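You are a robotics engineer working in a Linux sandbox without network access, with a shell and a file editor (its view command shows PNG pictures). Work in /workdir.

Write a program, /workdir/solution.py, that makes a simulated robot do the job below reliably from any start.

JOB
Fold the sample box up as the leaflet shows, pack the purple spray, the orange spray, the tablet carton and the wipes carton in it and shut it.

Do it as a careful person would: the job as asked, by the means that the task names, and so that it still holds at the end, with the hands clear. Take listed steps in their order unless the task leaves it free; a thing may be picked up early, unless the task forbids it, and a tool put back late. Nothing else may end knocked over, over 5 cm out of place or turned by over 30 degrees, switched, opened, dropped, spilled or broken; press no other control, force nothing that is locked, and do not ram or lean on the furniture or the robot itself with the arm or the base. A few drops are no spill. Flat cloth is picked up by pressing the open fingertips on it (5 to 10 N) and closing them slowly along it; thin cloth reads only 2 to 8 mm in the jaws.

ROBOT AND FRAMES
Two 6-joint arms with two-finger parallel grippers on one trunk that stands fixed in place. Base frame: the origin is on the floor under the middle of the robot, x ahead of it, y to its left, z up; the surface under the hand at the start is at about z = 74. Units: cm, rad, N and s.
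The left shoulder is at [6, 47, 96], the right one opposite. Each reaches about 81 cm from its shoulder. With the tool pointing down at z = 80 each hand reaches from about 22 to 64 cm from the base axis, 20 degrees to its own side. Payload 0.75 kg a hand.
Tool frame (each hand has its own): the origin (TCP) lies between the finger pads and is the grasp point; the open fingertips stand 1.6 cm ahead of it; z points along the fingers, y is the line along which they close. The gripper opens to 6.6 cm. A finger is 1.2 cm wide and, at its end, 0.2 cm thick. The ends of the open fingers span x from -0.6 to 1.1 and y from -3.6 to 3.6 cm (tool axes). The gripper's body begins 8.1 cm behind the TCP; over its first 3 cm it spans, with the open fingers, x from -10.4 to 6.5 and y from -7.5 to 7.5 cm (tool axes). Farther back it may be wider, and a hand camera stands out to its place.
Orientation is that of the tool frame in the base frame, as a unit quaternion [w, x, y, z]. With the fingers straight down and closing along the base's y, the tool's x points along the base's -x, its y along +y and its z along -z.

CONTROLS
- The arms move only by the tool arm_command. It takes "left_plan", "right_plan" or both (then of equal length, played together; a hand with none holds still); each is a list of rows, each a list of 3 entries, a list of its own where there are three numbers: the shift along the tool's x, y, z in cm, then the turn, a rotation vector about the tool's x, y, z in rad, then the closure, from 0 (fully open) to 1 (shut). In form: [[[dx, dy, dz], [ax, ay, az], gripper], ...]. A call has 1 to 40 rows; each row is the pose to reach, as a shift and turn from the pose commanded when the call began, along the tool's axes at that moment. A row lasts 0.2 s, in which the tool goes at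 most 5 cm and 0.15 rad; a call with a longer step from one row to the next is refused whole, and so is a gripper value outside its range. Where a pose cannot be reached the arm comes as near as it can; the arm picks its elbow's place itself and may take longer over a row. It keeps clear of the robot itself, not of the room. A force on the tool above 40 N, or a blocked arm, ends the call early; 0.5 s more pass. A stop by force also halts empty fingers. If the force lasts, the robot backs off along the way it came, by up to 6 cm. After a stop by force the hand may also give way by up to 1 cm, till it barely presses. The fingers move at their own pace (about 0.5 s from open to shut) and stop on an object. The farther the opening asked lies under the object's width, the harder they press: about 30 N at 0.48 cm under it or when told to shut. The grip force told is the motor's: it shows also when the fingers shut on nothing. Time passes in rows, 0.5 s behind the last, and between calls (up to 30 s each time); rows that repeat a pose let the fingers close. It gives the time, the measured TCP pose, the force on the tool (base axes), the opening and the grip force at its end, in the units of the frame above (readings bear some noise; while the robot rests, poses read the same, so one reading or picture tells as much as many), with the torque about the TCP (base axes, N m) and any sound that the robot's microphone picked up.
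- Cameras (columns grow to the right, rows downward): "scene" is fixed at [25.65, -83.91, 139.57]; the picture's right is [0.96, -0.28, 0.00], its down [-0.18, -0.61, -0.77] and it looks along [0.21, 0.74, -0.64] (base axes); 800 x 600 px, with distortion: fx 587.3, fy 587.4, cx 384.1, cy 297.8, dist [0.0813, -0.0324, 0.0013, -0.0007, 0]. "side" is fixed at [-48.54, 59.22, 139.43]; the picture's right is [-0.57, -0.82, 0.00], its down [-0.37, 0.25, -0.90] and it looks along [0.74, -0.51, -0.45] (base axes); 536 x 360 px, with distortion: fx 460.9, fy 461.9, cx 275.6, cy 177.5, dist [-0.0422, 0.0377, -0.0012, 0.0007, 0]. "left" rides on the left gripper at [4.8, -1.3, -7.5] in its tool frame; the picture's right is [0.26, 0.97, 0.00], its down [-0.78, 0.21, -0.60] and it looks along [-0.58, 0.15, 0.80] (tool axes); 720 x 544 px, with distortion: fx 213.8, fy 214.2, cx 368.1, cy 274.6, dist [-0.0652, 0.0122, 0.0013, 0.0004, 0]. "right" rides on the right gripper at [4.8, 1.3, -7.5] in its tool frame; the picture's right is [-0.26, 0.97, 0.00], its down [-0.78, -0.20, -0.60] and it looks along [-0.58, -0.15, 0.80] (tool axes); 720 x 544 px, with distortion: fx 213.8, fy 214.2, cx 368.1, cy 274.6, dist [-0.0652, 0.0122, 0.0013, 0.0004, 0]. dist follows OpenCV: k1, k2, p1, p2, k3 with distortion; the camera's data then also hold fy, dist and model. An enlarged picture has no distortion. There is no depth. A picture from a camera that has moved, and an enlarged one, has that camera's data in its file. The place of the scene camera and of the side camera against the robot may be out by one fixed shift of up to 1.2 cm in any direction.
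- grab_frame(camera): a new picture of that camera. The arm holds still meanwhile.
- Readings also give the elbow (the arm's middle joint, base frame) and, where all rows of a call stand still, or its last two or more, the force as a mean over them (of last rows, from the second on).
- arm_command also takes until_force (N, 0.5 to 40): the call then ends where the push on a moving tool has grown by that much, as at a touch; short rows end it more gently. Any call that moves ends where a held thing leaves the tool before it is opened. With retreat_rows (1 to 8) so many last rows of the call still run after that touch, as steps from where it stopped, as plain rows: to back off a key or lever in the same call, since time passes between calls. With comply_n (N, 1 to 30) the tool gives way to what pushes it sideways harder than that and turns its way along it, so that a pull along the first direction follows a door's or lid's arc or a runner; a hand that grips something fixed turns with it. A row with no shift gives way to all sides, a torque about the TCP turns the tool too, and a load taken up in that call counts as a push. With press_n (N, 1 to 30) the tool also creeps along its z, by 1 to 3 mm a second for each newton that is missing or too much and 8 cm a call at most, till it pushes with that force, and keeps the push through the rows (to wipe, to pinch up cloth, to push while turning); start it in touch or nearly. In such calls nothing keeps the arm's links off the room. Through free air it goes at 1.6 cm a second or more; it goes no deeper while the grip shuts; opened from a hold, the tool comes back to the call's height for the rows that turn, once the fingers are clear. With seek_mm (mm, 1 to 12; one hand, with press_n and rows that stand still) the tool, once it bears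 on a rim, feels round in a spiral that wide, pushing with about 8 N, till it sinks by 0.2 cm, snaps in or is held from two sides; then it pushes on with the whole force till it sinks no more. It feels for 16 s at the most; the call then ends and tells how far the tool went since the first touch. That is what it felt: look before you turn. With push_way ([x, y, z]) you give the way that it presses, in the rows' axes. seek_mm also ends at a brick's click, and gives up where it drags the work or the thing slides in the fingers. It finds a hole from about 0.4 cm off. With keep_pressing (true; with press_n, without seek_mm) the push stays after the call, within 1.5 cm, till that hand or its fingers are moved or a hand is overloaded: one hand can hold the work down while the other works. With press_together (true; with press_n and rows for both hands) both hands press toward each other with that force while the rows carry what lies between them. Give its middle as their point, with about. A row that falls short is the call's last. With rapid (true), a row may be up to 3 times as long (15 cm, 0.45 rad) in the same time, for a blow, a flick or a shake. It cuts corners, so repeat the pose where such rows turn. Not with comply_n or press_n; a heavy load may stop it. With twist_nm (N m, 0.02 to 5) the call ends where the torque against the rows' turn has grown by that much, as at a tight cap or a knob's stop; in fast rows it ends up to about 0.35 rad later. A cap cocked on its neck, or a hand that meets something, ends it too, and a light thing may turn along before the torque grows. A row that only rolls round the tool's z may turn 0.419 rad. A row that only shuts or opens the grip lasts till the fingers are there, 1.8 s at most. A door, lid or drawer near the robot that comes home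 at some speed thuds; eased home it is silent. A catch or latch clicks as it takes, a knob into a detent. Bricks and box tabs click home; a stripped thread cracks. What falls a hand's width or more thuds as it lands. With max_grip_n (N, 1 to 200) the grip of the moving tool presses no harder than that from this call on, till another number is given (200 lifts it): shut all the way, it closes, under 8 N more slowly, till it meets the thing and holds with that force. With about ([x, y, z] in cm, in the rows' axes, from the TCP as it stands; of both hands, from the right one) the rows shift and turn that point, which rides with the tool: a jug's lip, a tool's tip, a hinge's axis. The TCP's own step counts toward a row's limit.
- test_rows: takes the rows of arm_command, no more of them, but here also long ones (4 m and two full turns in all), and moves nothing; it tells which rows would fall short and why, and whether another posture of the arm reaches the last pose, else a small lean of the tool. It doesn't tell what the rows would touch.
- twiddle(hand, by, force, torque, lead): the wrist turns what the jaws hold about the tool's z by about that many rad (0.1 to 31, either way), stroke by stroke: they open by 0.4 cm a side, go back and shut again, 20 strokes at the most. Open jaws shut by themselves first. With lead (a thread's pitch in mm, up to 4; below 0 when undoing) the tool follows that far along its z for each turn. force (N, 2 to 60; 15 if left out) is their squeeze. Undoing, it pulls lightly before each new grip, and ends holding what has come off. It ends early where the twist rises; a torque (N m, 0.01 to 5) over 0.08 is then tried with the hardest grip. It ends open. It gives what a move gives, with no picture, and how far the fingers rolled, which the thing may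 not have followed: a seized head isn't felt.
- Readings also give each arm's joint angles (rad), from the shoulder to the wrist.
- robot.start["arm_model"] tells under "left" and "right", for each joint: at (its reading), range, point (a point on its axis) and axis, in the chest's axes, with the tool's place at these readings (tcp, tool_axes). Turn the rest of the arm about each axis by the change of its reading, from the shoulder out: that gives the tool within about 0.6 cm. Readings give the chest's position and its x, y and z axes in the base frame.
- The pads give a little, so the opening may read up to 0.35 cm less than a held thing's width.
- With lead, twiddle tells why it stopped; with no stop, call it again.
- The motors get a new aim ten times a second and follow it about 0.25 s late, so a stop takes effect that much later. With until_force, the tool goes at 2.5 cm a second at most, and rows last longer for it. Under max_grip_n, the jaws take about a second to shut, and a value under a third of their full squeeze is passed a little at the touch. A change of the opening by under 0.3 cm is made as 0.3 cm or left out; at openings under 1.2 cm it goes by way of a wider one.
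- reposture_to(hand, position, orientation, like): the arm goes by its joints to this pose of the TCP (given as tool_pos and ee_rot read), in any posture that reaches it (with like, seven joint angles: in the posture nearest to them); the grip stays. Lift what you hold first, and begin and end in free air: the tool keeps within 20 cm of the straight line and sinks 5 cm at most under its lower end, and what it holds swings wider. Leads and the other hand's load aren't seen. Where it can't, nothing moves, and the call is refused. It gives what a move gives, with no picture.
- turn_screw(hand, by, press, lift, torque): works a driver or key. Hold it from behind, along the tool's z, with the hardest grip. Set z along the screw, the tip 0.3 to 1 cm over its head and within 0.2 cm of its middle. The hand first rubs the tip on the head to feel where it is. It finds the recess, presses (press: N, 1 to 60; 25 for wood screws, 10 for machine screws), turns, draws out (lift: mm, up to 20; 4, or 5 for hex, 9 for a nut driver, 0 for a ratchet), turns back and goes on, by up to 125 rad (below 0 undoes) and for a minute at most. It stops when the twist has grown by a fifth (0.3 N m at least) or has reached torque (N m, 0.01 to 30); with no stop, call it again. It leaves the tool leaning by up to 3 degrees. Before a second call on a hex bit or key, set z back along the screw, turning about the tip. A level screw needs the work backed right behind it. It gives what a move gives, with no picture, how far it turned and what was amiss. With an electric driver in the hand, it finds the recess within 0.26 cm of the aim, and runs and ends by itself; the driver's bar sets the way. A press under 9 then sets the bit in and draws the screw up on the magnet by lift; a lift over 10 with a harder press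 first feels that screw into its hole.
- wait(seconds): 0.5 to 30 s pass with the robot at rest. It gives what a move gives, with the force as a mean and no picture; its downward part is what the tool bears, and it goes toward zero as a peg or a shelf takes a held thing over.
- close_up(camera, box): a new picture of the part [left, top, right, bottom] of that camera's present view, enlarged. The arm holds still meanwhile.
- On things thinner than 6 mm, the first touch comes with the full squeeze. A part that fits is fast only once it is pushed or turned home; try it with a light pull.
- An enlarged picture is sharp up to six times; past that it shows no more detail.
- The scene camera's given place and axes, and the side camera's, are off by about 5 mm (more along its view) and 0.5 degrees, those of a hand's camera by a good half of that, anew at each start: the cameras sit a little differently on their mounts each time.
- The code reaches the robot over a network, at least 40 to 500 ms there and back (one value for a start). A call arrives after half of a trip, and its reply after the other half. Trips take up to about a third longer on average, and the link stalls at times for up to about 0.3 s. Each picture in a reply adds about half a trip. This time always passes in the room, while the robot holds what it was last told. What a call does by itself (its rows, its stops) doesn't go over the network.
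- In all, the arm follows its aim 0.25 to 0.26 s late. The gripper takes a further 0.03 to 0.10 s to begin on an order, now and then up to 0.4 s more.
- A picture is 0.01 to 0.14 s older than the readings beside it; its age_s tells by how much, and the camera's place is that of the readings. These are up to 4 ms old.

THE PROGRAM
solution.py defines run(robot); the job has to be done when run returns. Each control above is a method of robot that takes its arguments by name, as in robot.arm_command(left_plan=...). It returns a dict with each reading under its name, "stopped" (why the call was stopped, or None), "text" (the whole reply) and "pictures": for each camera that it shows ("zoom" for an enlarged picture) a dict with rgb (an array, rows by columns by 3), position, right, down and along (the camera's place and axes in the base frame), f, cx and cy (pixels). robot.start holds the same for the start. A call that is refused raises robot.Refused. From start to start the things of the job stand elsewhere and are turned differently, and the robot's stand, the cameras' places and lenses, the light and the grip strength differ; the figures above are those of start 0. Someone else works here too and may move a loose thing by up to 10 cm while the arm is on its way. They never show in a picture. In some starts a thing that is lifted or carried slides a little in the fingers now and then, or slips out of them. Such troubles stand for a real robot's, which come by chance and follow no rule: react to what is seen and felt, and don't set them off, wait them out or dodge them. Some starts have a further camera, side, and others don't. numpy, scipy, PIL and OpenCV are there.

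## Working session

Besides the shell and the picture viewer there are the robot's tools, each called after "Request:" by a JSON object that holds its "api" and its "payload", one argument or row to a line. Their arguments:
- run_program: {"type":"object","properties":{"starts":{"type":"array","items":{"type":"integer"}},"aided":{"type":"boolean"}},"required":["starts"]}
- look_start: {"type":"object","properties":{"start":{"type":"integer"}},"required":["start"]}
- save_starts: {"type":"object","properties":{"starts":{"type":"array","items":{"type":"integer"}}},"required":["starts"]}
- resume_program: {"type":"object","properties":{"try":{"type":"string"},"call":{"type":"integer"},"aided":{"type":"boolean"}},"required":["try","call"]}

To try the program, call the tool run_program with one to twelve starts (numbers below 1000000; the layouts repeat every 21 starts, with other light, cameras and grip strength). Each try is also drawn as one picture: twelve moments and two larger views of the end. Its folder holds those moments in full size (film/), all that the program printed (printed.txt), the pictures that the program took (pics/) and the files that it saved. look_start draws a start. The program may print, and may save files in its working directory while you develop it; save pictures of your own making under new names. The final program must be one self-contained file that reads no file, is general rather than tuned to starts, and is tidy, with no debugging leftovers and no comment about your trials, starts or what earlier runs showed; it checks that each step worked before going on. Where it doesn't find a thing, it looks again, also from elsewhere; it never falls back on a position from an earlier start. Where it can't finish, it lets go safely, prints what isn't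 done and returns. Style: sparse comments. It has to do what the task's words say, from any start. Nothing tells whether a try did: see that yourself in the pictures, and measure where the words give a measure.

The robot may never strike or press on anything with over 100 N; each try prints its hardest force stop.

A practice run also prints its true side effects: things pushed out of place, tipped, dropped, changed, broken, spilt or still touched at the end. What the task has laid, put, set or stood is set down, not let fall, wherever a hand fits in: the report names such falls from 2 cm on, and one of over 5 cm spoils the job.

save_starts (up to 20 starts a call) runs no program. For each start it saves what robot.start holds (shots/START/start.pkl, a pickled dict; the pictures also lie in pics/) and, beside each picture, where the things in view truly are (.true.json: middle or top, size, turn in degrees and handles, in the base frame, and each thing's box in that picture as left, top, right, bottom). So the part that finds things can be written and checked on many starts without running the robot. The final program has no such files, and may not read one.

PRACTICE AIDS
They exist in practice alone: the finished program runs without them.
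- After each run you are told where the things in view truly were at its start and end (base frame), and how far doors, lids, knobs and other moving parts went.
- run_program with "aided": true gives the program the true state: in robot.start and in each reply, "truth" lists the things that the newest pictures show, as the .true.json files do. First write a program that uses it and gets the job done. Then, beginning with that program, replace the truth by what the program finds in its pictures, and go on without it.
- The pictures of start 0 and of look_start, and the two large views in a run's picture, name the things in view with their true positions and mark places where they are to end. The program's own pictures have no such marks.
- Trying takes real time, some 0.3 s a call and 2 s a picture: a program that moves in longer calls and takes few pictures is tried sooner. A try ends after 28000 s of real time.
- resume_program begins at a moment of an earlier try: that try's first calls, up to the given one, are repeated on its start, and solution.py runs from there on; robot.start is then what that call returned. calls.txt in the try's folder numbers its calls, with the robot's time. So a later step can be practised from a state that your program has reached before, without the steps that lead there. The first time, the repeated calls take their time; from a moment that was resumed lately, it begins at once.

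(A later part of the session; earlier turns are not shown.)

```bash
cd /workdir && cat src/i_work.py src/j_fold.py src/l_job.py
```

```text
# ---------------------------------------------------------------- working on the box

class Worker:
    """What folding and packing have in common: getting ready, pressing, moving the box and getting over a failed move."""

    def __init__(self, eyes):
        self.eyes, self.plan, self.body = eyes, eyes.plan, eyes.body
        self.chosen, self.worked = (HANDS[1], DOWN), []

    def see(self, hand, expected=()):
        """Look what has become of the creases that have been worked."""
        self.plan.box = self.plan.box.folded(dict(expected))
        self.eyes.look(hand, self.worked)
        self.worked = []

    def prepare(self, make_options, hands=HANDS, make_holds=lambda: None, unsure=()):
        """Choose how to work, move the box if that helps, come over the place and look once more, also at the creases unsure."""
        self.eyes.watch_goods()
        self.plan.barred = []
        for drags_left in range(3, -3, -1):
            choice = self.plan.choose(make_options(), hands, make_holds(), drags_left > 0)
            if choice.place is not self.plan.box:
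                self.drag(choice.place)
                continue
            before, self.chosen = self.plan.box, (choice.hand, choice.option.poses[0].R)
            if choice.hold:
                self.plan.come_over(other(choice.hand), choice.hold.poses[0])
            else:
                self.plan.park(other(choice.hand))
            self.plan.come_over(choice.hand, choice.option.poses[0])
            self.worked = list(unsure)
            self.see(choice.hand)
            if (np.linalg.norm(self.plan.box.origin - before.origin) < 1.0
                    and all(abs(self.plan.box.angles[name] - before.angles[name]) < 8 for name in unsure)):
                self.plan.come_over(choice.hand, choice.option.poses[0])
                if choice.hold:
                    self.plan.come_over(other(choice.hand), choice.hold.poses[0])
                return choice
        raise Trouble('the box does not stay where it is put')

    def attempt(self, action, *args):
        """Do a step; if it goes wrong, get both hands clear and look again."""
        try:
            return action(*args)
        except Trouble as why:
            print(why)
            self.plan.platform += 1.5 * ("robot's body" in str(why))
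            self.plan.caution = min(self.plan.caution + 0.7 * ('passed its limit' in str(why)), 4.0)
            self.plan.failed.append(self.chosen)
            for hand in (self.chosen[0], other(self.chosen[0])):
                self.get_clear(hand)
            self.see(self.chosen[0])

    def until(self, done, action, tries):
        self.plan.failed = []
        for _ in range(tries):
            if done():
                return True
            self.attempt(action)
        return done()

    def get_clear(self, hand):
        """Go back along the way that the hand has come, then up."""
        arm = self.body.arm[hand]
        trail = arm.trail
        for _ in range(4):
            self.body.rezero(hand)
            here = self.body.pose(hand)
            apart = [np.linalg.norm(a.p - here.p) + 10 * angle_between(a, here) for a in trail]
            trail = trail[:np.argmin(apart)] if trail else []
            back = [here] + [a._replace(w=max(a.w, here.w), push=np.multiply(a.push, 0.5)) for a in trail[::-2]]
            try:
                return self.body.move({hand: back + [lifted(back[-1], TABLE + self.plan.clear_height())]})
            except Trouble as why:
                print(why)
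            finally:
                arm.trail = []

    def come_down(self, hand, pose, stop=0.8):
        self.body.arm[hand].trail = []
        self.plan.go(hand, [self.plan.hover(pose), shifted(pose, UP * (stop + 1.5)), shifted(pose, UP * stop)], 3.0)

    def too_high(self, hand):
        """How much higher the fingertips are than they were asked to be."""
        want = self.body.arm[hand].want
        return hand_corners(self.body.pose(hand)._replace(w=want.w))[:, 2].min() - hand_corners(want)[:, 2].min()

    def astray(self, hand):
        """How far sideways the fingertips are from where they were asked to be."""
        here, want = self.body.pose(hand), self.body.arm[hand].want
        return (here.p - want.p + (here.R - want.R)[:, 2] * TIP_Z) * [1, 1, 0]

    def feel(self, hand, way):
        """Go that way, feel for what is under its end and shift the hand's next poses to suit."""
        self.plan.go(hand, [shifted(pose, 0) for pose in way] + [way[-1]._replace(push=-UP * 7)], step=0.5)
        note(f'   miss {hand} {self.too_high(hand):.2f} {self.astray(hand)[:2]}') #DEBUG
        if self.too_high(hand) > 0.75:
            raise Stopped(f'the {hand} hand has come down on something')
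        self.plan.nudge[hand] = np.clip(self.too_high(hand), -0.45, 0.45)

    def press(self, hand, pose, force, wide=None):
        """Press on the card under a pose; the hand may come down more widely open."""
        self.come_down(hand, wide or pose, 0.5 if wide else 0.8)
        self.feel(hand, [shifted(pose, UP * 0.3)] * 2 * bool(wide) + [pose])
        self.plan.go(hand, [pose._replace(push=-UP * force)], step=0.5)
        if self.too_high(hand) < -0.6:
            raise Stopped(f'there is no card under the {hand} hand')

    def hold_down(self, choice, force=HOLD_FORCE):
        self.press(other(choice.hand), choice.hold.poses[0], force)

    def let_up(self, hand):
        pose = self.body.arm[hand].want
        self.body.arm[hand].trail = []
        self.body.move({hand: [shifted(pose, UP * 0.6), lifted(pose, TABLE + self.plan.clear_height())]}, 3.0)
        self.body.arm[hand].trail = []

    def wall_grips(self, marks, tilt):
        """In a box that holds goods the fingers open less widely and stay higher up."""
        return wall_grips(marks, tilt, *(2.6, 2.8) * bool(self.plan.packed))

    def drag(self, place):
        """Move the box by a raised wall or, as long as there is none, by pressing on its floor."""
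        box, walls = self.plan.box, self.plan.raised_walls()
        grips = self.wall_grips(walls, -SPREAD * (box.angles['front'] > 80)) if walls else [
            Option((lean / 30) ** 2, [standing(UP * CARD, about(UP, spin) @ about(EY, lean) @ DOWN, 5.0)._replace(push=-UP * 9)], [{}])
            for spin, lean in itertools.product(range(0, 360, 45), LEANS)]
        options = [grip._replace(poses=[grip.poses[0], box.local_pose(place.poses(grip.poses)[0])]) for grip in grips]
        choice = self.plan.search(options, HANDS, None, [box], {})[1]
        if not choice:
            return self.plan.barred.append(place)
        hand, option, *_ = choice
        start, self.chosen = option.poses[0], (hand, option.poses[0].R)
        self.plan.park(other(hand))
        self.plan.come_over(hand, start)
        self.see(hand)
        self.plan.come_over(hand, start)
        end = self.plan.box.local_pose(place.poses([start])[0])
        if walls:
            self.worked = ['side' + option.team] if self.plan.box.angles['front'] < 80 else []
            self.come_down(hand, start)
            self.plan.go(hand, [start] + [start._replace(w=0.0)] * 2 + [end._replace(w=0.0)] * 2 + [end] * 2, 1.5, max_grip_n=200)
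        else:
            self.press(hand, start, 9)
            self.plan.go(hand, [end], step=1.0)
        self.plan.box = Box(place.x, place.y, place.yaw, self.plan.box.angles)
        self.let_up(hand)
        self.see(hand)
        note(f' drag {hand} to ({place.x:.1f},{place.y:.1f},{place.yaw:.0f})', ['side+', 'side-']) #DEBUG

    def pushes(self):
        return [Push(self.plan.box, lean, side, tilt).option((lean / 30) ** 2 + (tilt + 55) / 20)
                for lean in LEANS[:7] for side in (1, -1) for tilt in (-55, -45)]

    def tucks(self):
        return [Tuck(self.plan.box, lean, side, tilt).option((lean / 30) ** 2 + abs(tilt + 46) / 10)
                for lean in LEANS[:7] for side in (1, -1) for tilt in (-46, -54)]

    def place_box(self):
        """Move the box to where it can be both packed and shut."""
        reaches = [Option((lean / 13) ** 2, [standing(np.array([0, -5.7, 0.85]), R)], [{}]) for lean, R in attitudes((0, 12, 24))]
        self.eyes.watch_goods()
        self.plan.barred = []
        for _ in range(4):
            place = self.plan.choose(self.pushes(), ['right'], self.tucks(), besides=reaches).place
            if place is self.plan.box:
                break
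            self.drag(place)


# ---------------------------------------------------------------- folding

class Folder(Worker):
    lid_home, pushed = False, 0

    def angle(self, *names):
        return sum(self.plan.box.angles[name] for name in names)

    @staticmethod
    def ears(side):
        return ['fore ear' + side[-1], 'rear ear' + side[-1]]

    def stroke(self, name, spots, goal):
        """Roll a flap toward the angle goal, as far as one stroke goes."""
        def options():
            strokes = [Stroke(self.plan.box, [name], goal, along) for along in spots]
            return [stroke.option(0.1 * rank + (lean / (12 if stroke.flat else 30)) ** 2, lean, side)
                    for rank, stroke in enumerate(strokes) for lean in LEANS for side in (1, -1)]

        hand, option, *_ = self.prepare(options)
        dip, go = (-3.0, -3.7, -2.3)[len(self.plan.failed) % 3], self.plan.go
        stroke = Stroke(self.plan.box, [name], goal, *option.args, dip)
        peak = self.plan.peak(hand, self.plan.box.poses([stroke.pressed(*key) for key in stroke.course]))
        stroke.extra = np.clip(33 - self.plan.caution - peak, -5, 6)
        self.worked = [name] + self.ears(name) * bool(name in SIDES and stroke.bent > 135)
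        note(f'stroke {hand} {name} {option.args} plan {stroke.bent:.0f} peak {peak:.0f} dip {dip}') #DEBUG
        (self.peel if stroke.flat else self.roll_on)(hand, stroke)
        note(f'  op {self.body.opening(hand)}({stroke.course[-1][2]:.2f}) {self.body.squeeze(hand):.0f}N', [name]) #DEBUG
        self.body.arm[hand].want = self.body.arm[hand].want._replace(w=self.body.opening(hand))
        go(hand, stroke.way_out(self.body.opening(hand)), max_grip_n=200)
        self.let_up(hand)
        self.see(hand, {name: max(rest_of(stroke.bent), stroke.start)})
        if self.angle(name) < min(stroke.start + 3, 7):
            self.plan.failed.append(self.chosen)
        return stroke.bent

    def peel(self, hand, stroke):
        """The outer fingertip slides along the table into the flat flap's edge; the hand rolls once the grip has built up."""
        self.come_down(hand, stroke.beside(0.7))
        self.feel(hand, [stroke.beside(0.7)])
        stroke.foot = stroke.foot - stroke.out * 0.4
        self.plan.go(hand, [stroke.beside(gap, 2) for gap in (1.1, 0, 0)] + [stroke.pressed(0, stroke.level, OPEN)], step=0.4)
        self.plan.go(hand, [stroke.pressed(*key)._replace(w=stroke.lengths[0] - 0.2) for key in stroke.course[:1] * 9 + stroke.course],
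                     max_grip_n=min(12.5, 0.62 * (PIN_FORCE - 1 + stroke.extra)))

    def roll_on(self, hand, stroke):
        """The outer finger comes under the raised flap; the grip is light till the flap stands steeply between the fingers."""
        near = stroke.pose(stroke.level, stroke.course[0][2] + 0.2)
        self.press(hand, near, PIN_FORCE + stroke.extra, stroke.pose(stroke.level, OPEN))
        # as the jaws close about their middle, the pin takes the card along
        stroke.foot = stroke.foot + stroke.out * 0.1
        early = [stroke.pressed(*key, 0.6) for key in stroke.course if key[0] - key[1] < 70]
        late = [stroke.pressed(*key, 0.2) for key in stroke.course[len(early):]]
        for poses, grip in ((early[:1] * 7 + early, 5.5), (late, 28)):
            if poses:
                self.plan.go(hand, poses, max_grip_n=grip)

    def raise_flap(self, name, spots, low, high):
        """Bend a crease farther and farther till it rests between low and high degrees."""
        wanted, self.plan.failed, utmost = (low + high) / 2, [], 0
        goal = min(wanted / SET + YIELD, MOST_BENT - 6)
        for _ in range(14):
            if self.angle(name) >= low or utmost == 2:
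                break
            if (self.attempt(self.stroke, name, spots, goal) or 0) > goal - 3:
                utmost += goal == MOST_BENT
                goal = min(goal + (wanted - self.angle(name)) / SET, MOST_BENT)
        if self.angle(name) < low - 15:
            raise Trouble(f'the {name} does not stay up')

    def sweep_ear(self, ear):
        """One hand holds the floor down while the other takes the ear round."""
        def options():
            return [option for heading, lean, tilt, side in itertools.product((0, 15, 30, 45), (14, 24, 34, 42), (0, 12), (1, -1))
                    for option in Sweep(ear, heading, lean, tilt, side).options(self.plan.box, ((lean - 30) / 12) ** 2 + abs(heading - 20) / 30)]

        end = PANELS[ear].out[1]
        spots = [(0, -end * 4), (-np.sign(PANELS[ear].hinge[0]) * 4, -end * 3), (0, -end * 7), (0, 0)]
        choice = self.prepare(options, HANDS, lambda: floor_holds(spots), [ear])
        before, self.worked = self.plan.box, [PANELS[ear].parent, ear]
        angles, poses = choice.option.args.course(before, 22)
        note(f'sweep {choice.hand} {ear} cost {choice.option.cost:.2f} h{choice.option.args.heading} {np.degrees(np.arctan(choice.option.args.slant))}', [ear, PANELS[ear].parent]) #DEBUG
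        self.hold_down(choice)
        self.come_down(choice.hand, poses[0], 0.3)
        self.plan.go(choice.hand, poses, step=1.0)
        note('  bent', self.worked) #DEBUG
        self.plan.go(choice.hand, [pose for pose, angle in zip(poses, angles) if angle > 72][::-1], step=1.5)
        self.let_up(choice.hand)
        self.let_up(other(choice.hand))
        self.see(choice.hand, {ear: 90})
        if np.linalg.norm(self.plan.box.origin - before.origin) > 1.2 or abs(self.plan.box.yaw - before.yaw) > 4:
            raise Stopped(f'the box has slid while the {ear} was folded')
        return True

    def fold_ear(self, ear):
        """An ear that has only caught on the floor looks folded too, so it counts only after a clean sweep."""
        self.plan.failed, sweeps = [], 0
        for _ in range(8):
            if self.attempt(self.sweep_ear, ear):
                sweeps += 1
                if self.angle(ear) > (84, 80, 70)[min(sweeps, 3) - 1]:
                    return
        raise Trouble(f'the {ear} does not stay in')

    def straighten(self, side, tilt):
        """Pinch a side wall, with the fingers leaning inward by tilt."""
        hand, option, *_ = self.prepare(lambda: self.wall_grips(side[-1], tilt))
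        grip, self.worked = option.poses[0], [side] + self.ears(side) * (self.angle('front') < 80)
        note(f'straighten {hand} {side}') #DEBUG
        self.come_down(hand, grip)
        self.plan.go(hand, [grip, grip._replace(w=0.0), grip._replace(w=0.0), grip], max_grip_n=200)
        self.let_up(hand)
        note('  eased', SIDES + WINGS) #DEBUG
        self.see(hand, {side: 89 + 0.7 * min(tilt, 0)})

    def prise_front(self):
        """One hand lifts the box by a side wall, so that the other gets a finger under the front flap."""
        def options():
            return [Prise(along * sign, lean, side).option((lean / 30) ** 2 + (8 - along) / 3, mark)
                    for mark, sign in (('+', 1), ('-', -1)) for along in (8.0, 2.5) for lean in LEANS[:7] for side in (1, -1)]

        choice = self.prepare(options, HANDS, lambda: wall_grips('+-', 0))
        hand, holder, poses, go = choice.hand, other(choice.hand), choice.option.args.poses, self.plan.go
        self.worked = FRONT_CHAIN + SIDES
        note(f'prise {hand} {choice.hold.team} {choice.option.args.along} {choice.option.args.lean}') #DEBUG
        self.come_down(hand, poses[0])
        go(hand, poses[:1])
        grip = choice.hold.poses[0]
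        self.come_down(holder, grip)
        shut = grip._replace(w=0.0)
        go(holder, [grip, shut, shut, shifted(shut, UP * 2.8)], step=1.0, max_grip_n=200)
        go(hand, poses[1:2], step=0.7)
        go(holder, [shut, shut._replace(push=-UP * 14)], step=1.0)
        note('  down', FRONT_CHAIN + SIDES) #DEBUG
        go(hand, poses[2:], step=1.0)
        note('  up', FRONT_CHAIN + SIDES + FORE_EARS) #DEBUG
        go(hand, poses[-2:4:-1] + [shifted(poses[5], EY * 2.5)], step=1.5)
        self.let_up(hand)
        go(holder, [shut, grip, grip])
        self.let_up(holder)
        self.see(hand, {'front': rest_of(58)})

    def roll_front(self):
        """Take the front wall up and the inner wall over, and press it down till its tabs click."""
        def options():
            return [Roll(self.plan.box, 0, lean, side).option((lean / 30) ** 2) for lean in LEANS for side in (1, -1)]

        choice = self.prepare(options, HANDS, lambda: floor_holds([(0, -3), (0, -5.5), (4, -3), (-4, -3)]))
        hand, chosen, go, self.body.clicks = choice.hand, choice.option.args, self.plan.go, 0
        roll = Roll(self.plan.box, chosen.along, chosen.lean, chosen.side)
        self.worked = FRONT_CHAIN + SIDES
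        note(f'roll {hand} {chosen.lean}') #DEBUG
        self.hold_down(choice, PIN_FORCE)
        self.come_down(hand, roll.poses[0])
        for first in range(2, len(roll.poses), 5):
            go(hand, roll.poses[first:first + 5], step=1.0, max_grip_n=30)
            note(f'  op {self.body.opening(hand)} {self.body.squeeze(hand):.0f}N', FRONT_CHAIN) #DEBUG
        for _ in range(3):
            # rolling the pinch back lifts the tabs off the floor, on which they would jam
            go(hand, [roll.pinch(6)] * 4 + [roll.pinch(tilt) for tilt in (3, 0, -3, -5, -5)], max_grip_n=200)
            note(f'  pinch op {self.body.opening(hand)} {self.body.squeeze(hand):.0f}N', FRONT_CHAIN) #DEBUG
            if self.body.opening(hand) < 1.25:
                break
            go(hand, [roll.pinch(-5, w=2.6)] * 2 + [roll.pinch(6, w=2.6)])
        go(hand, [roll.pinch(0), roll.pinch(4)])
        go(hand, [roll.pinch(4)] * 3, max_grip_n=10)
        for force, depth in ((13, 0), (17, 0.3), (19, 0.7), (19, 1.2)):
            go(hand, [shifted(roll.pinch(4), -UP * depth)._replace(push=-UP * force)] * 2)
            note(f'  seat op {self.body.opening(hand)} clicks {self.body.clicks}', FRONT_CHAIN) #DEBUG
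            if self.body.clicks >= 2:
                self.worked = []
                self.plan.box = self.plan.box.folded({**LOCKED, **dict.fromkeys(SIDES + FORE_EARS, 90.0)})
                break
        go(hand, [shifted(roll.pinch(4, w=2.4), -UP * depth)] * 2, max_grip_n=200)
        self.let_up(hand)
        self.let_up(other(hand))
        self.see(hand, {'front': 50, 'rim': 54, 'inner': 59} if self.worked else {})

    def front_locked(self):
        return self.body.clicks >= 2 and self.angle('front') > 84 and self.angle('rim', 'inner') > 160

    def close_front(self):
        for side in SIDES:
            if self.angle(side) < 86:
                self.attempt(self.straighten, side, 3)
        if self.angle('front') < 12:
            self.prise_front()
        else:
            self.roll_front()

    def spread_sides(self, degrees):
        """The lid's wings would land on side walls that lean inward."""
        for side in SIDES:
            self.attempt(self.straighten, side, -degrees)

    def lift_lid(self):
        """Bend the back wall's crease, so that it is the first to give when the lid is pushed."""
        def options():
            return [Lift(self.plan.box, mark, side, top, top - less).option(((88 - top) / scale) ** 2 + (top - less) / 30)
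                    for mark, side, top, less in itertools.product('+-', (1, -1), (88, 78, 68), (62, 54, 46))]

        def holds():
            ways, where = (wall_holds, self.plan.box) if self.plan.packed else (floor_holds, [(0, -2), (-5, -1), (5, -1), (-5.5, 2), (5.5, 2)])
            return [hold._replace(team=top) for top in (88, 78, 68) for hold in ways(where, [{}, {'back': top, 'lid': 5}, {}])]

        scale = 8 if self.angle('back') < 10 else 2.5
        choice = self.prepare(options, HANDS, holds)
        hand, go = choice.hand, self.plan.go
        lift, self.worked = Lift(self.plan.box, *choice.option.args), ['back', 'lid']
        note(f'lift {hand} {lift.args}') #DEBUG
        self.hold_down(choice)
        grip = shifted(lift.poses[0], 0)
        self.come_down(hand, grip._replace(w=2.5))
        go(hand, [grip._replace(w=2.5)] + [grip] * 5, max_grip_n=12)
        go(hand, lift.poses, step=1.5)
        note(f'  top op {self.body.opening(hand)}', self.worked + WINGS + REAR_EARS) #DEBUG
        loose = shifted(lift.poses[10], 0)._replace(w=2.5)
        go(hand, lift.poses[:9:-1], step=1.5)
        go(hand, [loose, loose, shifted(loose, -loose.R[:, 2] * 4)], step=1.5, max_grip_n=200)
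        self.plan.box = self.plan.box.folded({'back': rest_of(lift.args[2]) - 15})
        self.let_up(hand)
        self.let_up(other(hand))
        self.see(hand)

    def push_lid(self):
        """The right hand takes the lid over and then backs the box; the left one tucks the flap in and presses the lid home."""
        choice = self.prepare(self.pushes, ['right'], self.tucks)
        go, chosen, tuck, poses = self.plan.go, choice.option.args, choice.hold.args, self.plan.box.poses
        push, self.worked = Push(self.plan.box, chosen.lean, chosen.side, chosen.tilt), LID_CHAIN
        note(f'push {chosen.lean} {chosen.tilt} {tuck.lean} {tuck.tilt}', self.worked + WINGS + REAR_EARS) #DEBUG
        self.hold_down(choice)
        self.come_down('right', push.first)
        self.pushed += 1
        go('right', push.sweep(push.start, Push.AJAR), step=1.5)
        ajar = self.plan.box.folded(lid_state(Push.AJAR))
        gain = sum(view.cover(ajar) - view.cover(self.plan.box) for view in map(self.eyes.view, [*self.eyes.fixed, *HANDS]))
        note(f'  ajar {gain:.0f}', self.worked + WINGS + SIDES) #DEBUG
        if push.start < 90 and gain < 0:
            raise Stopped('the lid has not come over')
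        self.plan.box = self.plan.box.folded({name: max(rest_of(ajar.angles[name]), self.angle(name)) for name in ('back', 'lid')})
        go('left', [shifted(tuck.rim, UP * 0.4), shifted(tuck.rim, [0, 3.5, 2.0]), tuck.ready])
        self.plan.nudge['left'] = 0.0
        go('left', tuck.catch, step=1.0)
        go('right', [push.place((-5.0, 12.0), -32, 0.0), push.behind(1.5, 8.0), push.behind(1.5), push.behind(0.3)], step=1.5)
        note('  caught', self.worked) #DEBUG
        trim = np.zeros(3)
        for keys in (tuck.keys[1:3], tuck.keys[3:]):
            way = [tuck.pose(*key) for key in keys]
            for _ in range(3):
                self.body.move({'left': poses([pose._replace(p=pose.p + trim) for pose in way]),
                                'right': poses([push.behind(0.15, force=3.5)])}, step=0.5)
                way = way[-1:]
                short = np.minimum(way[0].p - self.plan.box.local(self.body.pose('left').p), 0) * [0, 1, 1]
                note(f'  tuck {short}', self.worked) #DEBUG
                if short.min() > -0.25:
                    break
                trim = trim + 0.7 * short
        self.body.move({'left': poses([tuck.on_lid(total, 4) for total in (169, 171, 174)]), 'right': poses([push.behind(0.3)])}, step=0.5)
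        note('  rolled', self.worked) #DEBUG
        go('left', [tuck.on_lid(180, 7)], step=1.0)
        go('left', [tuck.on_lid(182, 12)] * 2)
        note(f'  pressed {self.too_high("left"):.2f}', self.worked + WINGS) #DEBUG
        self.lid_home = abs(self.too_high('left')) < 0.7
        go('right', [push.behind(2.0), push.behind(4.0, 14.0)])
        go('left', [tuck.on_lid(180), tuck.on_lid(180, gap=7)], step=1.0)
        self.plan.box = self.plan.box.folded({**lid_state(180), 'flap': 86})
        for hand in HANDS:
            self.plan.park(hand)
        self.body.read(self.body.robot.wait(seconds=10))
        self.worked = ['lid']
        self.see('left')

    def fold(self):
        """The leaflet's steps up to the open box."""
        for side in SIDES:
            self.raise_flap(side, (0, 3, -3, 5.5, -5.5), 87, 101)
        for ear in FORE_EARS + REAR_EARS:
            self.fold_ear(ear)
        if not self.until(self.front_locked, self.close_front, 8):
            raise Trouble('the front wall does not lock')
        for wing in WINGS:
            self.raise_flap(wing, (0, 2, -2), 87, 99)
        # a flap that springs back this far rubs on the front wall, which is what keeps the lid shut
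        self.raise_flap('flap', (0, 3, -3), 54, 68)
        self.spread_sides(SPREAD)
        self.until(lambda: self.angle('back', 'lid') > 20, self.lift_lid, 4)
        if self.angle('back', 'lid') < 15:
            raise Trouble('the back wall does not stay up')

    def close_lid(self):
        self.worked = LID_CHAIN
        self.see(HANDS[0])
        if self.angle('back', 'lid') < 15:
            return self.lift_lid()
        if self.pushed:
            self.spread_sides(SPREAD + 3 * min(self.pushed, 2))
        self.push_lid()

    def shut(self):
        if not self.until(lambda: self.lid_home and self.angle('back', 'lid') > 175, self.close_lid, 7):
            raise Trouble('the lid does not stay shut')


# ---------------------------------------------------------------- the job

def give_up(packer):
    """Set down what is held and take both hands off the work."""
    try:
        if packer.held and packer.has(*packer.held):
            packer.put(in_box=False)
        for hand in HANDS if packer.plan.box else ():
            packer.get_clear(hand)
            packer.plan.park(hand)
    except Trouble as why:
        print(why)


def run(robot):
    eyes = Eyes(Planner(Body(robot)))
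    folder, packer = Folder(eyes), Packer(eyes)
    steps = [('finding the box', eyes.survey), ('folding it', folder.fold), ('packing it', packer.pack), ('shutting it', folder.shut)]
    for index, (_, step) in enumerate(steps):
        try:
            step()
        except Trouble as why:
            print(f"{why}; not done: {', '.join(name for name, _ in steps[index:])}")
            return give_up(packer)
    print('the box is folded, packed and shut')
```

```bash
cd /workdir && cat src/h_eyes.py exp/hybrid.py
```

```text
# ---------------------------------------------------------------- looking

Sighting = namedtuple('Sighting', 'hand q R t weight')
ERRORS = np.repeat([0.05, 0.05, 0.6, 0.009, 0.3, 0.006], 3)
FLAT = np.full(len(CREASES), 0.01)
LINK = block((-4.5, 4.5), (-4.5, 4.5), (-4.5, 4.5))


def matched(views, box, names=PANELS):
    """The length (pixels) of those panels' edges that is in view, and the share of it that the pictures bear out."""
    panel, length, sharp = np.hstack([view.contour(box) for view in views])
    length = length * np.isin(panel, [list(PANELS).index(name) for name in names])
    return length.sum(), length @ (sharp > 0.35) / (length.sum() + 1)


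def recognise(views, guess, changed):
    """The box as the pictures show it, and how unsure (cm or degrees) its x, y, yaw and folds remain."""
    loose = [3 + CREASES.index(name) for name in changed]
    spread = np.array([1.5, 1.5, 4] + [15 if name in changed else 2.5 if abs(guess.angles[name]) > 3 else 0.7 for name in CREASES])
    steps = np.diag([2.0, 2.0, 6.0] + [12.0] * len(CREASES))[[0, 1, 2] + loose]
    step = climb(lambda step: sum(view.cover(guess.stepped(step)) for view in views) - 120 * np.abs(step / spread).sum(),
                 0 * spread, steps, 3)[0]
    found = []
    for box in [guess] + [guess.stepped(step)] * bool(step.any()):
        tried = [copy.copy(view) for view in views]
        box = adjust(tried, box, spread)[0]
        for name in changed:
            box = max((box.folded({name: angle}) for angle in [box.angles[name], *range(-45 * ('ear' in name), 125, 3)]),
                      key=lambda box: sum(view.agreement(box) for view in tried) - 0.5 * abs(box.angles[name] - guess.angles[name]))
        box, known = adjust(tried, box, spread, ((2.5, 1.8), (1.3, 1.0)))
        found.append((sum(view.agreement(box) for view in tried), box, known, tried))
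    _, box, known, views = max(found, key=lambda entry: entry[0])
    doubt = np.sqrt(np.diag(np.linalg.inv(known + np.diag(priors(views, spread)))))[:len(spread)]
    if matched(views, box)[1] < 0.7:
        doubt[:3] = spread[:3]
    for name, index in zip(changed, loose):
        length, share = matched(views, box, [name, 'lid', 'flap', *WINGS] if name in ('back', 'lid') else [name])
        if length < 40 or share < 0.55:
            doubt[index] = spread[index]
    return box, doubt


def cast_about(views, guess, changed):
    """A fresh guess for a box that is far from where it was expected, or folded quite otherwise."""
    def cover(box):
        return sum(view.cover(box) * (np.linalg.norm(view.t - guess.origin) / view.f[0]) ** 2 for view in views)

    def moved(box):
        steps = itertools.product(range(-12, 13, 3), range(-12, 13, 3), range(-45, 46, 15))
        step = climb(lambda step: cover(box.stepped(step)), max(steps, key=lambda step: cover(box.stepped(step))), np.diag([2, 2, 8]), 2)[0]
        return box.stepped(step)

    def refolded(box):
        for name in changed:
            names = [name] + [PANELS[name].parent] * (PANELS[name].parent in changed)
            box = max([box] + [box.folded(dict(zip(names, angles))) for angles in itertools.product(range(0, 106, 15), repeat=len(names))],
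                      key=cover)
        return box

    return max((refolded(moved(guess)), moved(refolded(guess))), key=cover)


def register(view, blank):
    """Move a camera to where its picture of the flat blank puts it; returns what the picture tells, if it is a good one."""
    scale = np.repeat([1, 0.6 / np.linalg.norm(view.t - blank.origin)], 3)

    def score(change):
        moved = copy.copy(view)
        moved.move(*np.split(change * scale, 2))
        return moved.cover(blank) - 60 * change @ change

    view.move(*np.split(climb(score, np.zeros(6), np.eye(6), 2)[0] * scale, 2))
    view.slack = (1.0, scale[3])
    for _ in range(3):
        known = adjust([view], blank, np.r_[1e-3, 1e-3, 1e-3, FLAT])[1][-6:, -6:]
    length, share = matched([view], blank)
    note(f'   register {length:.0f} {share:.2f}') #DEBUG
    return known if length > 400 and share > 0.85 else None


class Eyes:
    """Calibrates the arms and cameras on the flat blank, then keeps track of the box and the goods."""

    def __init__(self, planner):
        self.plan, self.body, self.robot = planner, planner.body, planner.body.robot
        start = self.robot.start
        self.lens = start['pictures']
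        self.white = {camera: white_of(picture) for camera, picture in self.lens.items()}
        self.fixed = {camera: (camera_axes(picture), np.array(picture['position'], float))
                      for camera, picture in self.lens.items() if camera not in HANDS}
        self.errors, self.mount, self.sightings, self.rest = {hand: 0 * ERRORS for hand in HANDS}, {}, [], {}
        for hand in HANDS:
            R, picture = Rotation.from_quat(np.roll(start[hand + '_ee_rot'], -1)).as_matrix(), self.lens[hand]
            self.mount[hand] = R.T @ camera_axes(picture), np.subtract(picture['position'], start[hand + '_tool_pos']) @ R

    def camera(self, hand, q):
        """Where a hand's camera truly is at these joint readings."""
        (R, t), errors = self.mount[hand], self.errors[hand]
        place, axes = self.body.arm[hand].place(q)
        return axes @ turn(errors[15:]) @ R, place + axes @ (t + errors[12:15])

    def robot_parts(self, camera):
        parts = []
        for hand, arm in self.body.arm.items():
            pose, joints = self.body.pose(hand), arm.chain(arm.q)[3]
            parts += [part @ pose.R.T + pose.p for part in np.split(finger_corners(pose.w), 2) + HOUSING * (hand != camera)]
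            parts += [np.vstack([joints[k] + LINK, joints[k + 1] + LINK]) for k in (1, 2) if hand != camera]
        return parts

    def view(self, camera, picture=None):
        picture = picture or self.robot.grab_frame(camera=camera)['pictures'][camera]
        if camera not in HANDS:
            return View(picture, self.white[camera], *self.fixed[camera], self.robot_parts(camera))
        arm, tool = self.body.arm[camera], camera_axes(picture) @ self.mount[camera][0].T
        q = Arm(camera).solve(picture['position'] - tool @ self.mount[camera][1], tool)
        if np.abs(q - arm.q).max() < 0.1:
            arm.q = q
        return View(picture, self.white[camera], *self.camera(camera, arm.q), self.robot_parts(camera))

    def close_view(self, camera):
        """An enlarged view of the box."""
        lens, (R, t) = self.lens[camera], self.fixed.get(camera) or self.camera(camera, self.body.arm[camera].q)
        v = (self.plan.box.world(self.plan.box.points()) - t) @ R
        pixels = v[:, :2] / np.maximum(v[:, 2:], 1) * lens['f'] + [lens['cx'], lens['cy']]
        margin = 5 * lens['f'] / np.linalg.norm(v, axis=1).mean()
        low, high = np.clip([pixels.min(0) - margin, pixels.max(0) + margin], 0, lens['rgb'].shape[1::-1]).astype(int)
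        if (high - low).min() < 40 or (high - low).max() > 450:
            return self.view(camera)
        return self.view(camera, self.robot.close_up(camera=camera, box=low.tolist() + high.tolist())['pictures']['zoom'])

    @staticmethod
    def find_blank(views):
        def score(place):
            return sum(view.cover(Box(*place)) * (np.linalg.norm(view.t - [40, 0, TABLE]) / view.f[0]) ** 2 for view in views)

        seeds = sorted(itertools.product((34, 44, 54), (-24, -12, 0, 12), range(-180, 180, 30)), key=score)[-4:]
        place = max((climb(score, seed, np.diag([4, 4, 12])) for seed in seeds), key=lambda found: found[1])[0]
        for view in views:
            view.slack = (0.8, 0.01)
        box = adjust(views, Box(*place), np.r_[2, 2, 5, FLAT])[0]
        length, share = matched(views, box)
        return box if length > 350 and share > 0.7 else None

    def sight(self, hand):
        """Note where a picture of the flat blank puts the hand's camera, and now and then calibrate anew."""
        box, view = self.plan.box, self.view(hand)
        known = register(view, box)
        if known is not None:
            unsure = np.linalg.inv(known + np.diag(np.repeat([0.01, 10], 3))) + np.diag(np.repeat([0.02, 0.0006], 3) ** 2)
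            self.sightings.append(Sighting(hand, self.body.arm[hand].q, box.R.T @ view.R, box.local(view.t),
                                           np.linalg.cholesky(np.linalg.inv(unsure)).T))
            if self.sighted(hand) in (1, 3, 6):
                self.settle()
        return view

    def sighted(self, hand):
        return sum(sighting.hand == hand for sighting in self.sightings)

    def settle(self):
        """Fit the errors of both arms and cameras, and the blank's place, to all sightings."""
        def misfits(values):
            box, found = self.plan.home.stepped(values[:3] * self.anchor), [values]
            for hand, errors in zip(HANDS, values[3:].reshape(2, -1) * ERRORS):
                self.errors[hand] = errors
                self.body.arm[hand].calibrate(errors)
            for hand, q, R, t, weight in self.sightings:
                axes, place = self.camera(hand, q)
                found.append(weight @ np.r_[place - box.world(t), cv2.Rodrigues(axes @ (box.R @ R).T)[0][:, 0]])
            self.plan.box = box
            return np.concatenate(found)

        start = np.concatenate([np.zeros(3)] + [self.errors[hand] / ERRORS for hand in HANDS])
        self.misfit = misfits(least_squares(misfits, start, loss='soft_l1', f_scale=2.0, max_nfev=40).x)

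    anchor = 1.5

    def lookouts(self, hand, count):
        """Poses over the blank that are as unlike each other as the arm's joints allow."""
        box, arm = self.plan.box, self.body.arm[hand]
        poses = [lifted(Pose(box.world((x, y, 0)) - R[:, 2] * 14, R), TABLE + 11)
                 for x, y in itertools.product((-9, 9), (12, -3, -20)) for _, R in attitudes((0, 20, 38))]
        joints = arm.solve(np.array([pose.p for pose in poses]), np.array([pose.R for pose in poses]))
        fit = [k for k in np.flatnonzero(arm.at_ease(joints) & (np.abs(joints[:, 5]) < 2.4))
               if hand_corners(poses[k])[:, 0].min() > 15 and poses[k].p[0] > PLATFORM_X + 5 and self.plan.clears_room([poses[k]])]
        marks, chosen = joints * [3, 3, 3, 1.3, 2, 0.8], []
        while len(chosen) < min(count, len(fit)):
            chosen.append(max(fit, key=lambda k: np.linalg.norm(marks[k] - marks[chosen], axis=1).min(initial=99)))
        while chosen:
            nearest = min(chosen, key=lambda k: np.abs(joints[k] - arm.q).max())
            chosen.remove(nearest)
            yield poses[nearest]

    def visit(self, hand, pose):
        try:
            self.plan.travel(hand, pose)
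        except Trouble as why:
            print(why)
            return False
        return True

    def survey(self):
        """Find the blank, calibrate the arms and the cameras on it and find the table's edge."""
        plan, views = self.plan, []
        plan.box = self.find_blank([self.view(camera, self.lens[camera]) for camera in self.fixed])
        if not plan.box:
            for hand in HANDS:
                plan.park(hand)
            plan.box = self.find_blank([self.view(camera) for camera in self.lens])
        if not plan.box:
            raise Trouble('the flat box is not to be seen')
        plan.home = plan.box
        self.debug('home') #DEBUG
        for hand in HANDS:
            self.sight(hand)
            plan.park(hand)
            self.sight(hand)
        for hand in HANDS:
            views += [self.sight(hand) for pose in self.lookouts(hand, 11) if self.visit(hand, pose)]
            if self.sighted(hand) < 6:
                raise Trouble(f'the {hand} arm could not be calibrated')
            plan.park(hand)
        self.settle()
        plan.home = plan.box
        for camera in list(self.fixed):
            view = self.close_view(camera)
            if register(view, plan.box) is None:
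                del self.fixed[camera]
            else:
                self.fixed[camera] = view.R, view.t
        xs = np.arange(16, 40, 0.5)
        ground = np.stack(np.meshgrid(xs, np.arange(-42, 26), [TABLE]), -1)[:, :, 0]
        bare = sum(view.sample(view.lit * (view.rgb.mean(2) > 0.62) * (view.rgb[..., 0] - view.rgb[..., 2] < BROWN), view.pixels(ground))
                   for view in views)
        plan.table_edge = xs[np.argmax((bare > 1.5).mean(0) > 0.2)]

    def look(self, hand, changed=()):
        """Find the box anew, with more cameras and from elsewhere if need be; changed names creases that have been worked."""
        needed = np.array([0.15, 0.15, 0.8] + [{'rim': 99, 'inner': 12}.get(name, 2.0) if name in changed else 99 for name in CREASES])
        guess = self.plan.box
        for afresh in (False, True):
            views, changed = [], [name for name in CREASES if name in changed or afresh and name == 'back' and 'lid' in changed]
            for view in self.fresh_views(hand) if afresh else self.views(hand):
                views.append(view.without(self.clutter()))
                if len(views) < (len(self.fixed) + 2 if afresh else 1 + bool(changed or self.body.load)):
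                    continue
                if afresh:
                    guess = cast_about(views, self.plan.box, changed)
                box, doubt = recognise(views, guess, changed)
                if (doubt < needed * (1 + 2 * (len(views) > len(self.fixed) + 1))).all():
                    self.plan.box = box
                    return
        if (doubt > 3 * needed)[:3].any():
            raise Trouble('the box cannot be made out')
        self.plan.box = box

    def clutter(self):
        """The goods that are packed or held, whose edges could be taken for the box's."""
        return [item.points() for item in self.plan.packed.values()] + [
            load * 1.2 @ self.body.pose(hand).R.T + self.body.pose(hand).p for hand, load in self.body.load.items()]

    def views(self, hand):
        view = self.view(hand)
        view.slack = (0.06, 0.002)
        yield view
        for camera in [*self.fixed, other(hand)]:
            yield self.close_view(camera)
        yield from self.views_from_above(hand, [self.plan.box.world((0, y, 0)) for y in (2, -10)])

    def fresh_views(self, hand):
        for one in (hand, other(hand)):
            self.plan.park(one)
        yield from (self.view(camera) for camera in (*self.fixed, *HANDS))
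        yield from self.views_from_above(hand, [self.plan.box.world((0, y, 0)) for y in (2, -10)])

    def views_from_above(self, hand, targets):
        """A view of each target, each time with the hand turned another way."""
        plan, arm, taken = self.plan, self.body.arm[hand], []
        for target in targets:
            poses = [lifted(Pose(target - R[:, 2] * 20, R), TABLE + max(plan.box.top, 12) + 4) for _, R in attitudes((0, 25, 40))]
            joints = arm.solve(np.array([pose.p for pose in poses]), np.array([pose.R for pose in poses]))
            fit = [k for k in np.flatnonzero(arm.at_ease(joints)) if plan.clears_room([poses[k]])
                   and all(angle_between(poses[k], pose) > 1.0 for pose in taken)]
            if fit:
                taken.append(poses[min(fit, key=lambda k: np.abs(joints[k] - arm.q).max() + 2 * poses[k].R[2, 2])])
                plan.make_way(hand, taken[-1])
                if self.visit(hand, taken[-1]):
                    yield self.view(hand)

    def note_goods(self, views):
        """Bring the goods that are not yet packed up to date, as far as these views show them."""
        plan = self.plan
        for kind in KINDS:
            item = None if kind in plan.packed else spot(views, kind)
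            if item:
                plan.goods[kind] = item
                self.rest.setdefault(kind, item.ground() if item.round else NOTHING)
        plan.things = np.vstack([NOTHING, *self.rest.values(), *(item.ground() for item in plan.goods.values())])

    def watch_goods(self):
        self.note_goods([self.view(camera) for camera in [*list(self.fixed)[:1], HANDS[0]]])

    def locate(self, kind, hand):
        """Where that thing is now; it is looked for with every camera, and then from above."""
        views = itertools.chain((self.view(camera) for camera in (hand, *self.fixed, other(hand))),
                                self.views_from_above(HANDS[0], [self.plan.box.origin] + [
                                    np.array([x, y, TABLE]) for x, y in ((36, 20), (54, 22), (66, 20), (52, 2), (34, 4))]))
        item = next(filter(None, (spot([view], kind) for view in views)), None)
        if not item:
            raise Trouble(f'the {kind.name} is not to be seen')
        return item




# ================= debugging harness (truth-checked vision, logging, dumps)
import pickle, time, builtins
TRUE = {'front': 'front wall', 'rim': 'wall top', 'inner': 'inner wall', 'back': 'back wall', 'lid': 'lid', 'flap': 'lid flap'}
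for m, sd in (('+', 'left'), ('-', 'right')):
    TRUE.update({'side' + m: sd + ' side', 'fore ear' + m: sd + ' front ear', 'rear ear' + m: sd + ' back ear', 'wing' + m: sd + ' lid wing'})
np.set_printoptions(precision=2, suppress=True, linewidth=200)
ALL_VIEWS, OVERRIDE = False, False
class Spy:
    def __init__(s, robot):
        s.robot, s.start, s.Refused, s.T, s.t, s.n = robot, robot.start, robot.Refused, {}, 0, 0
        s.mock = type(robot).__name__ == 'Mock'; s.take(robot.start)
    def take(s, r):
        s.T.update({t['name']: t for t in r.get('truth', [])}); s.t = r.get('time_s', s.t)
        for p in r.get('pictures', {}).values(): p['call'] = s.n
    def __getattr__(s, name):
        def call(**k):
            s.n += 1; r = getattr(s.robot, name)(**k); s.take(r); return r
        return call
def true_box():
    T = SPY.T
    if 'sample box' not in T: return None
    return Box(*T['sample box']['centre'][:2], wrap(T['sample box']['yaw'] - 180), {k: T.get('sample box ' + n, {'now': 0})['now'] for k, n in ((k, TRUE[k]) for k in CREASES)})
def true_item(kind):
    g = SPY.T.get(kind.name)
    return g and Item(kind, *g['centre'][:2], g['yaw'] + 90 * bool(kind.grasp))
def brief(box, names=None):
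    return f'({box.x:.1f},{box.y:.1f},{box.yaw:.0f}) ' + ' '.join(f'{k}={v:.0f}' for k, v in box.angles.items() if (k in names if names is not None else abs(v) > 1))
def note(text, names=None, item=None):
    if names is not None and true_box(): text += ' | ' + brief(true_box(), names)
    if item and true_item(item.kind):
        g = true_item(item.kind); text += f" | err {item.x - g.x:.1f},{item.y - g.y:.1f},{wrap(item.yaw - g.yaw, 360 if g.round else 180):.0f} true {g.x:.1f},{g.y:.1f},{SPY.T[g.kind.name]['centre'][2]},{g.yaw:.0f} tilt {SPY.T[g.kind.name]['tilt']}"
    with open('log.txt', 'a') as f: f.write(f'{SPY.n:4d} {SPY.t:4.0f} {text}\n')
def print(*a):
    note('!! ' + ' '.join(map(str, a))[:300])
    if str(a[0]).startswith('the box is') or 'not done' in str(a[0]): builtins.print(*a)
def dump(what):
    with open('dump.pkl', 'ab') as f: pickle.dump(what, f)
def recipe(v):
    return dict(v.recipe, slack=v.slack)
PlainEyes = Eyes
class Eyes(PlainEyes):
    def view(self, camera, picture=None):
        picture = picture or self.robot.grab_frame(camera=camera)['pictures'][camera]
        v = super().view(camera, picture)
        v.recipe = dict(camera=camera, call=picture.get('call'), white=self.white[camera], R=v.R, t=v.t, parts=self.robot_parts(camera), q=camera in HANDS and self.body.arm[camera].q)
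        return v
    def debug(self, what):
        if true_box():
            note(f'home {brief(self.plan.box)}', [])
    def survey(self):
        if SPY.mock:
            self.plan.home = self.plan.box = true_box(); self.plan.table_edge = SPY.robot.edge
            for h in HANDS:
                self.plan.park(h)
                for pose in self.lookouts(h, 11): self.visit(h, pose)
                self.plan.park(h)
            return
        super().survey()
        def tell():
            note(f'surveyed {brief(self.plan.box)} {self.plan.box.yaw:.2f} edge {self.plan.table_edge} fixed {list(self.fixed)} n {[self.sighted(h) for h in HANDS]} misfit {np.sqrt((self.misfit[39:] ** 2).mean()):.2f}', [])
            for h in HANDS: note(f'   {h} {self.errors[h] * np.repeat([57.3, 57.3, 1, 57.3, 1, 57.3], 3)}')
        tell()
        dump(dict(what='survey', errors=dict(self.errors), fixed=self.fixed, home=vars(self.plan.home), edge=self.plan.table_edge, sightings=[tuple(s) for s in self.sightings], truth=true_box() and vars(true_box())))
    def look(self, hand, changed=()):
        if SPY.mock:
            if 'front' in changed and 'rim' in changed and self.plan.box.angles['front'] > 45:
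                self.rolls = getattr(self, 'rolls', 0) + 1
                if self.rolls > 1: self.plan.box, self.body.clicks = self.plan.box.folded(LOCKED), 2
            if len(changed) == 3 and changed[0] in SIDES and abs(self.plan.box.angles[changed[1]]) < 5: self.plan.box = self.plan.box.folded({n: np.random.uniform(-42, -15) for n in changed[1:]})
            self.plan.box = self.plan.box.stepped(np.random.randn(17) * np.array([0.1] * 3 + [1.0 if n in changed else 0.05 for n in CREASES]) * SPY.robot.noise)
            return
        guess, cache, lost = self.plan.box, [], None
        def tap(source):
            def views(hand):
                for v in source(self, hand):
                    cache.append(v); yield v
            return views
        self.views, self.fresh_views = tap(PlainEyes.views), tap(PlainEyes.fresh_views)
        try: super().look(hand, changed)
        except Trouble as why: lost = why
        used = len(cache)
        got, true = self.plan.box, true_box()
        dump(dict(what='look', guess=(guess.x, guess.y, guess.yaw, guess.angles), true=true and (true.x, true.y, true.yaw, true.angles), changed=list(changed), clutter=self.clutter(), views=[recipe(v) for v in cache], used=used))
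        if lost:
            note(f'   look {used} LOST', changed); raise lost
        if not true: return note(f'   look {used} {brief(got, changed)}')
        err = np.array([got.x - true.x, got.y - true.y, got.yaw - true.yaw]) - self.bias
        off = {n: round(got.angles[n] - true.angles[n]) for n in CREASES if abs(got.angles[n] - true.angles[n]) > 4}
        bad = np.abs(err[:2]).max() > 0.5 or abs(err[2]) > 2
        if changed or bad or off: note(f'   look {used} {"BAD " * bool(bad)}{err} {off or ""}', changed)
    def bias(self):
        home, true = self.plan.home, self.true_home
        return np.array([home.x - true.x, home.y - true.y, home.yaw - true.yaw])
    def __init__(self, planner):
        super().__init__(planner); self.true_home = true_box()
plain_spot, plain_run = spot, run
def spot(views, kind):
    if SPY.mock: return SPY.robot.items.setdefault(kind, true_item(kind))
    item = plain_spot(views, kind)
    dump(dict(what='spot', kind=kind.name, got=item and tuple(item[1:]), true=SPY.T.get(kind.name), views=[recipe(v) for v in views]))
    return item
def run(robot):
    global SPY
    SPY = Spy(robot)
    if SPY.mock:
        plain_put, plain_forget = Packer.placing, Packer.forget_load
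        def placing(self, *a):
            r = plain_put(self, *a); self.slot = r[1] and r[1].args; return r
        def forget(self):
            it = self.slot; d = self.plan.box.R @ EY * max(self.plan.box.local(it.points())[:, 1].max() - 5.4, 0) * self.within(it, 8.2, 7.3, 6.95)
            robot.items[self.held[1]] = it._replace(x=it.x - d[0], y=it.y - d[1]); plain_forget(self)
        Packer.placing, Packer.forget_load, Packer.has = placing, forget, lambda *a: True
        Eyes.view = lambda *a: type('V', (), {'cover': lambda *a: 0})(); Worker.too_high = lambda *a: 0.0; Worker.astray = lambda *a: np.zeros(3)
    try: plain_run(SPY)
    except Exception:
        import traceback
        note('CRASH ' + traceback.format_exc()); builtins.print('CRASH', traceback.format_exc().splitlines()[-1])
```

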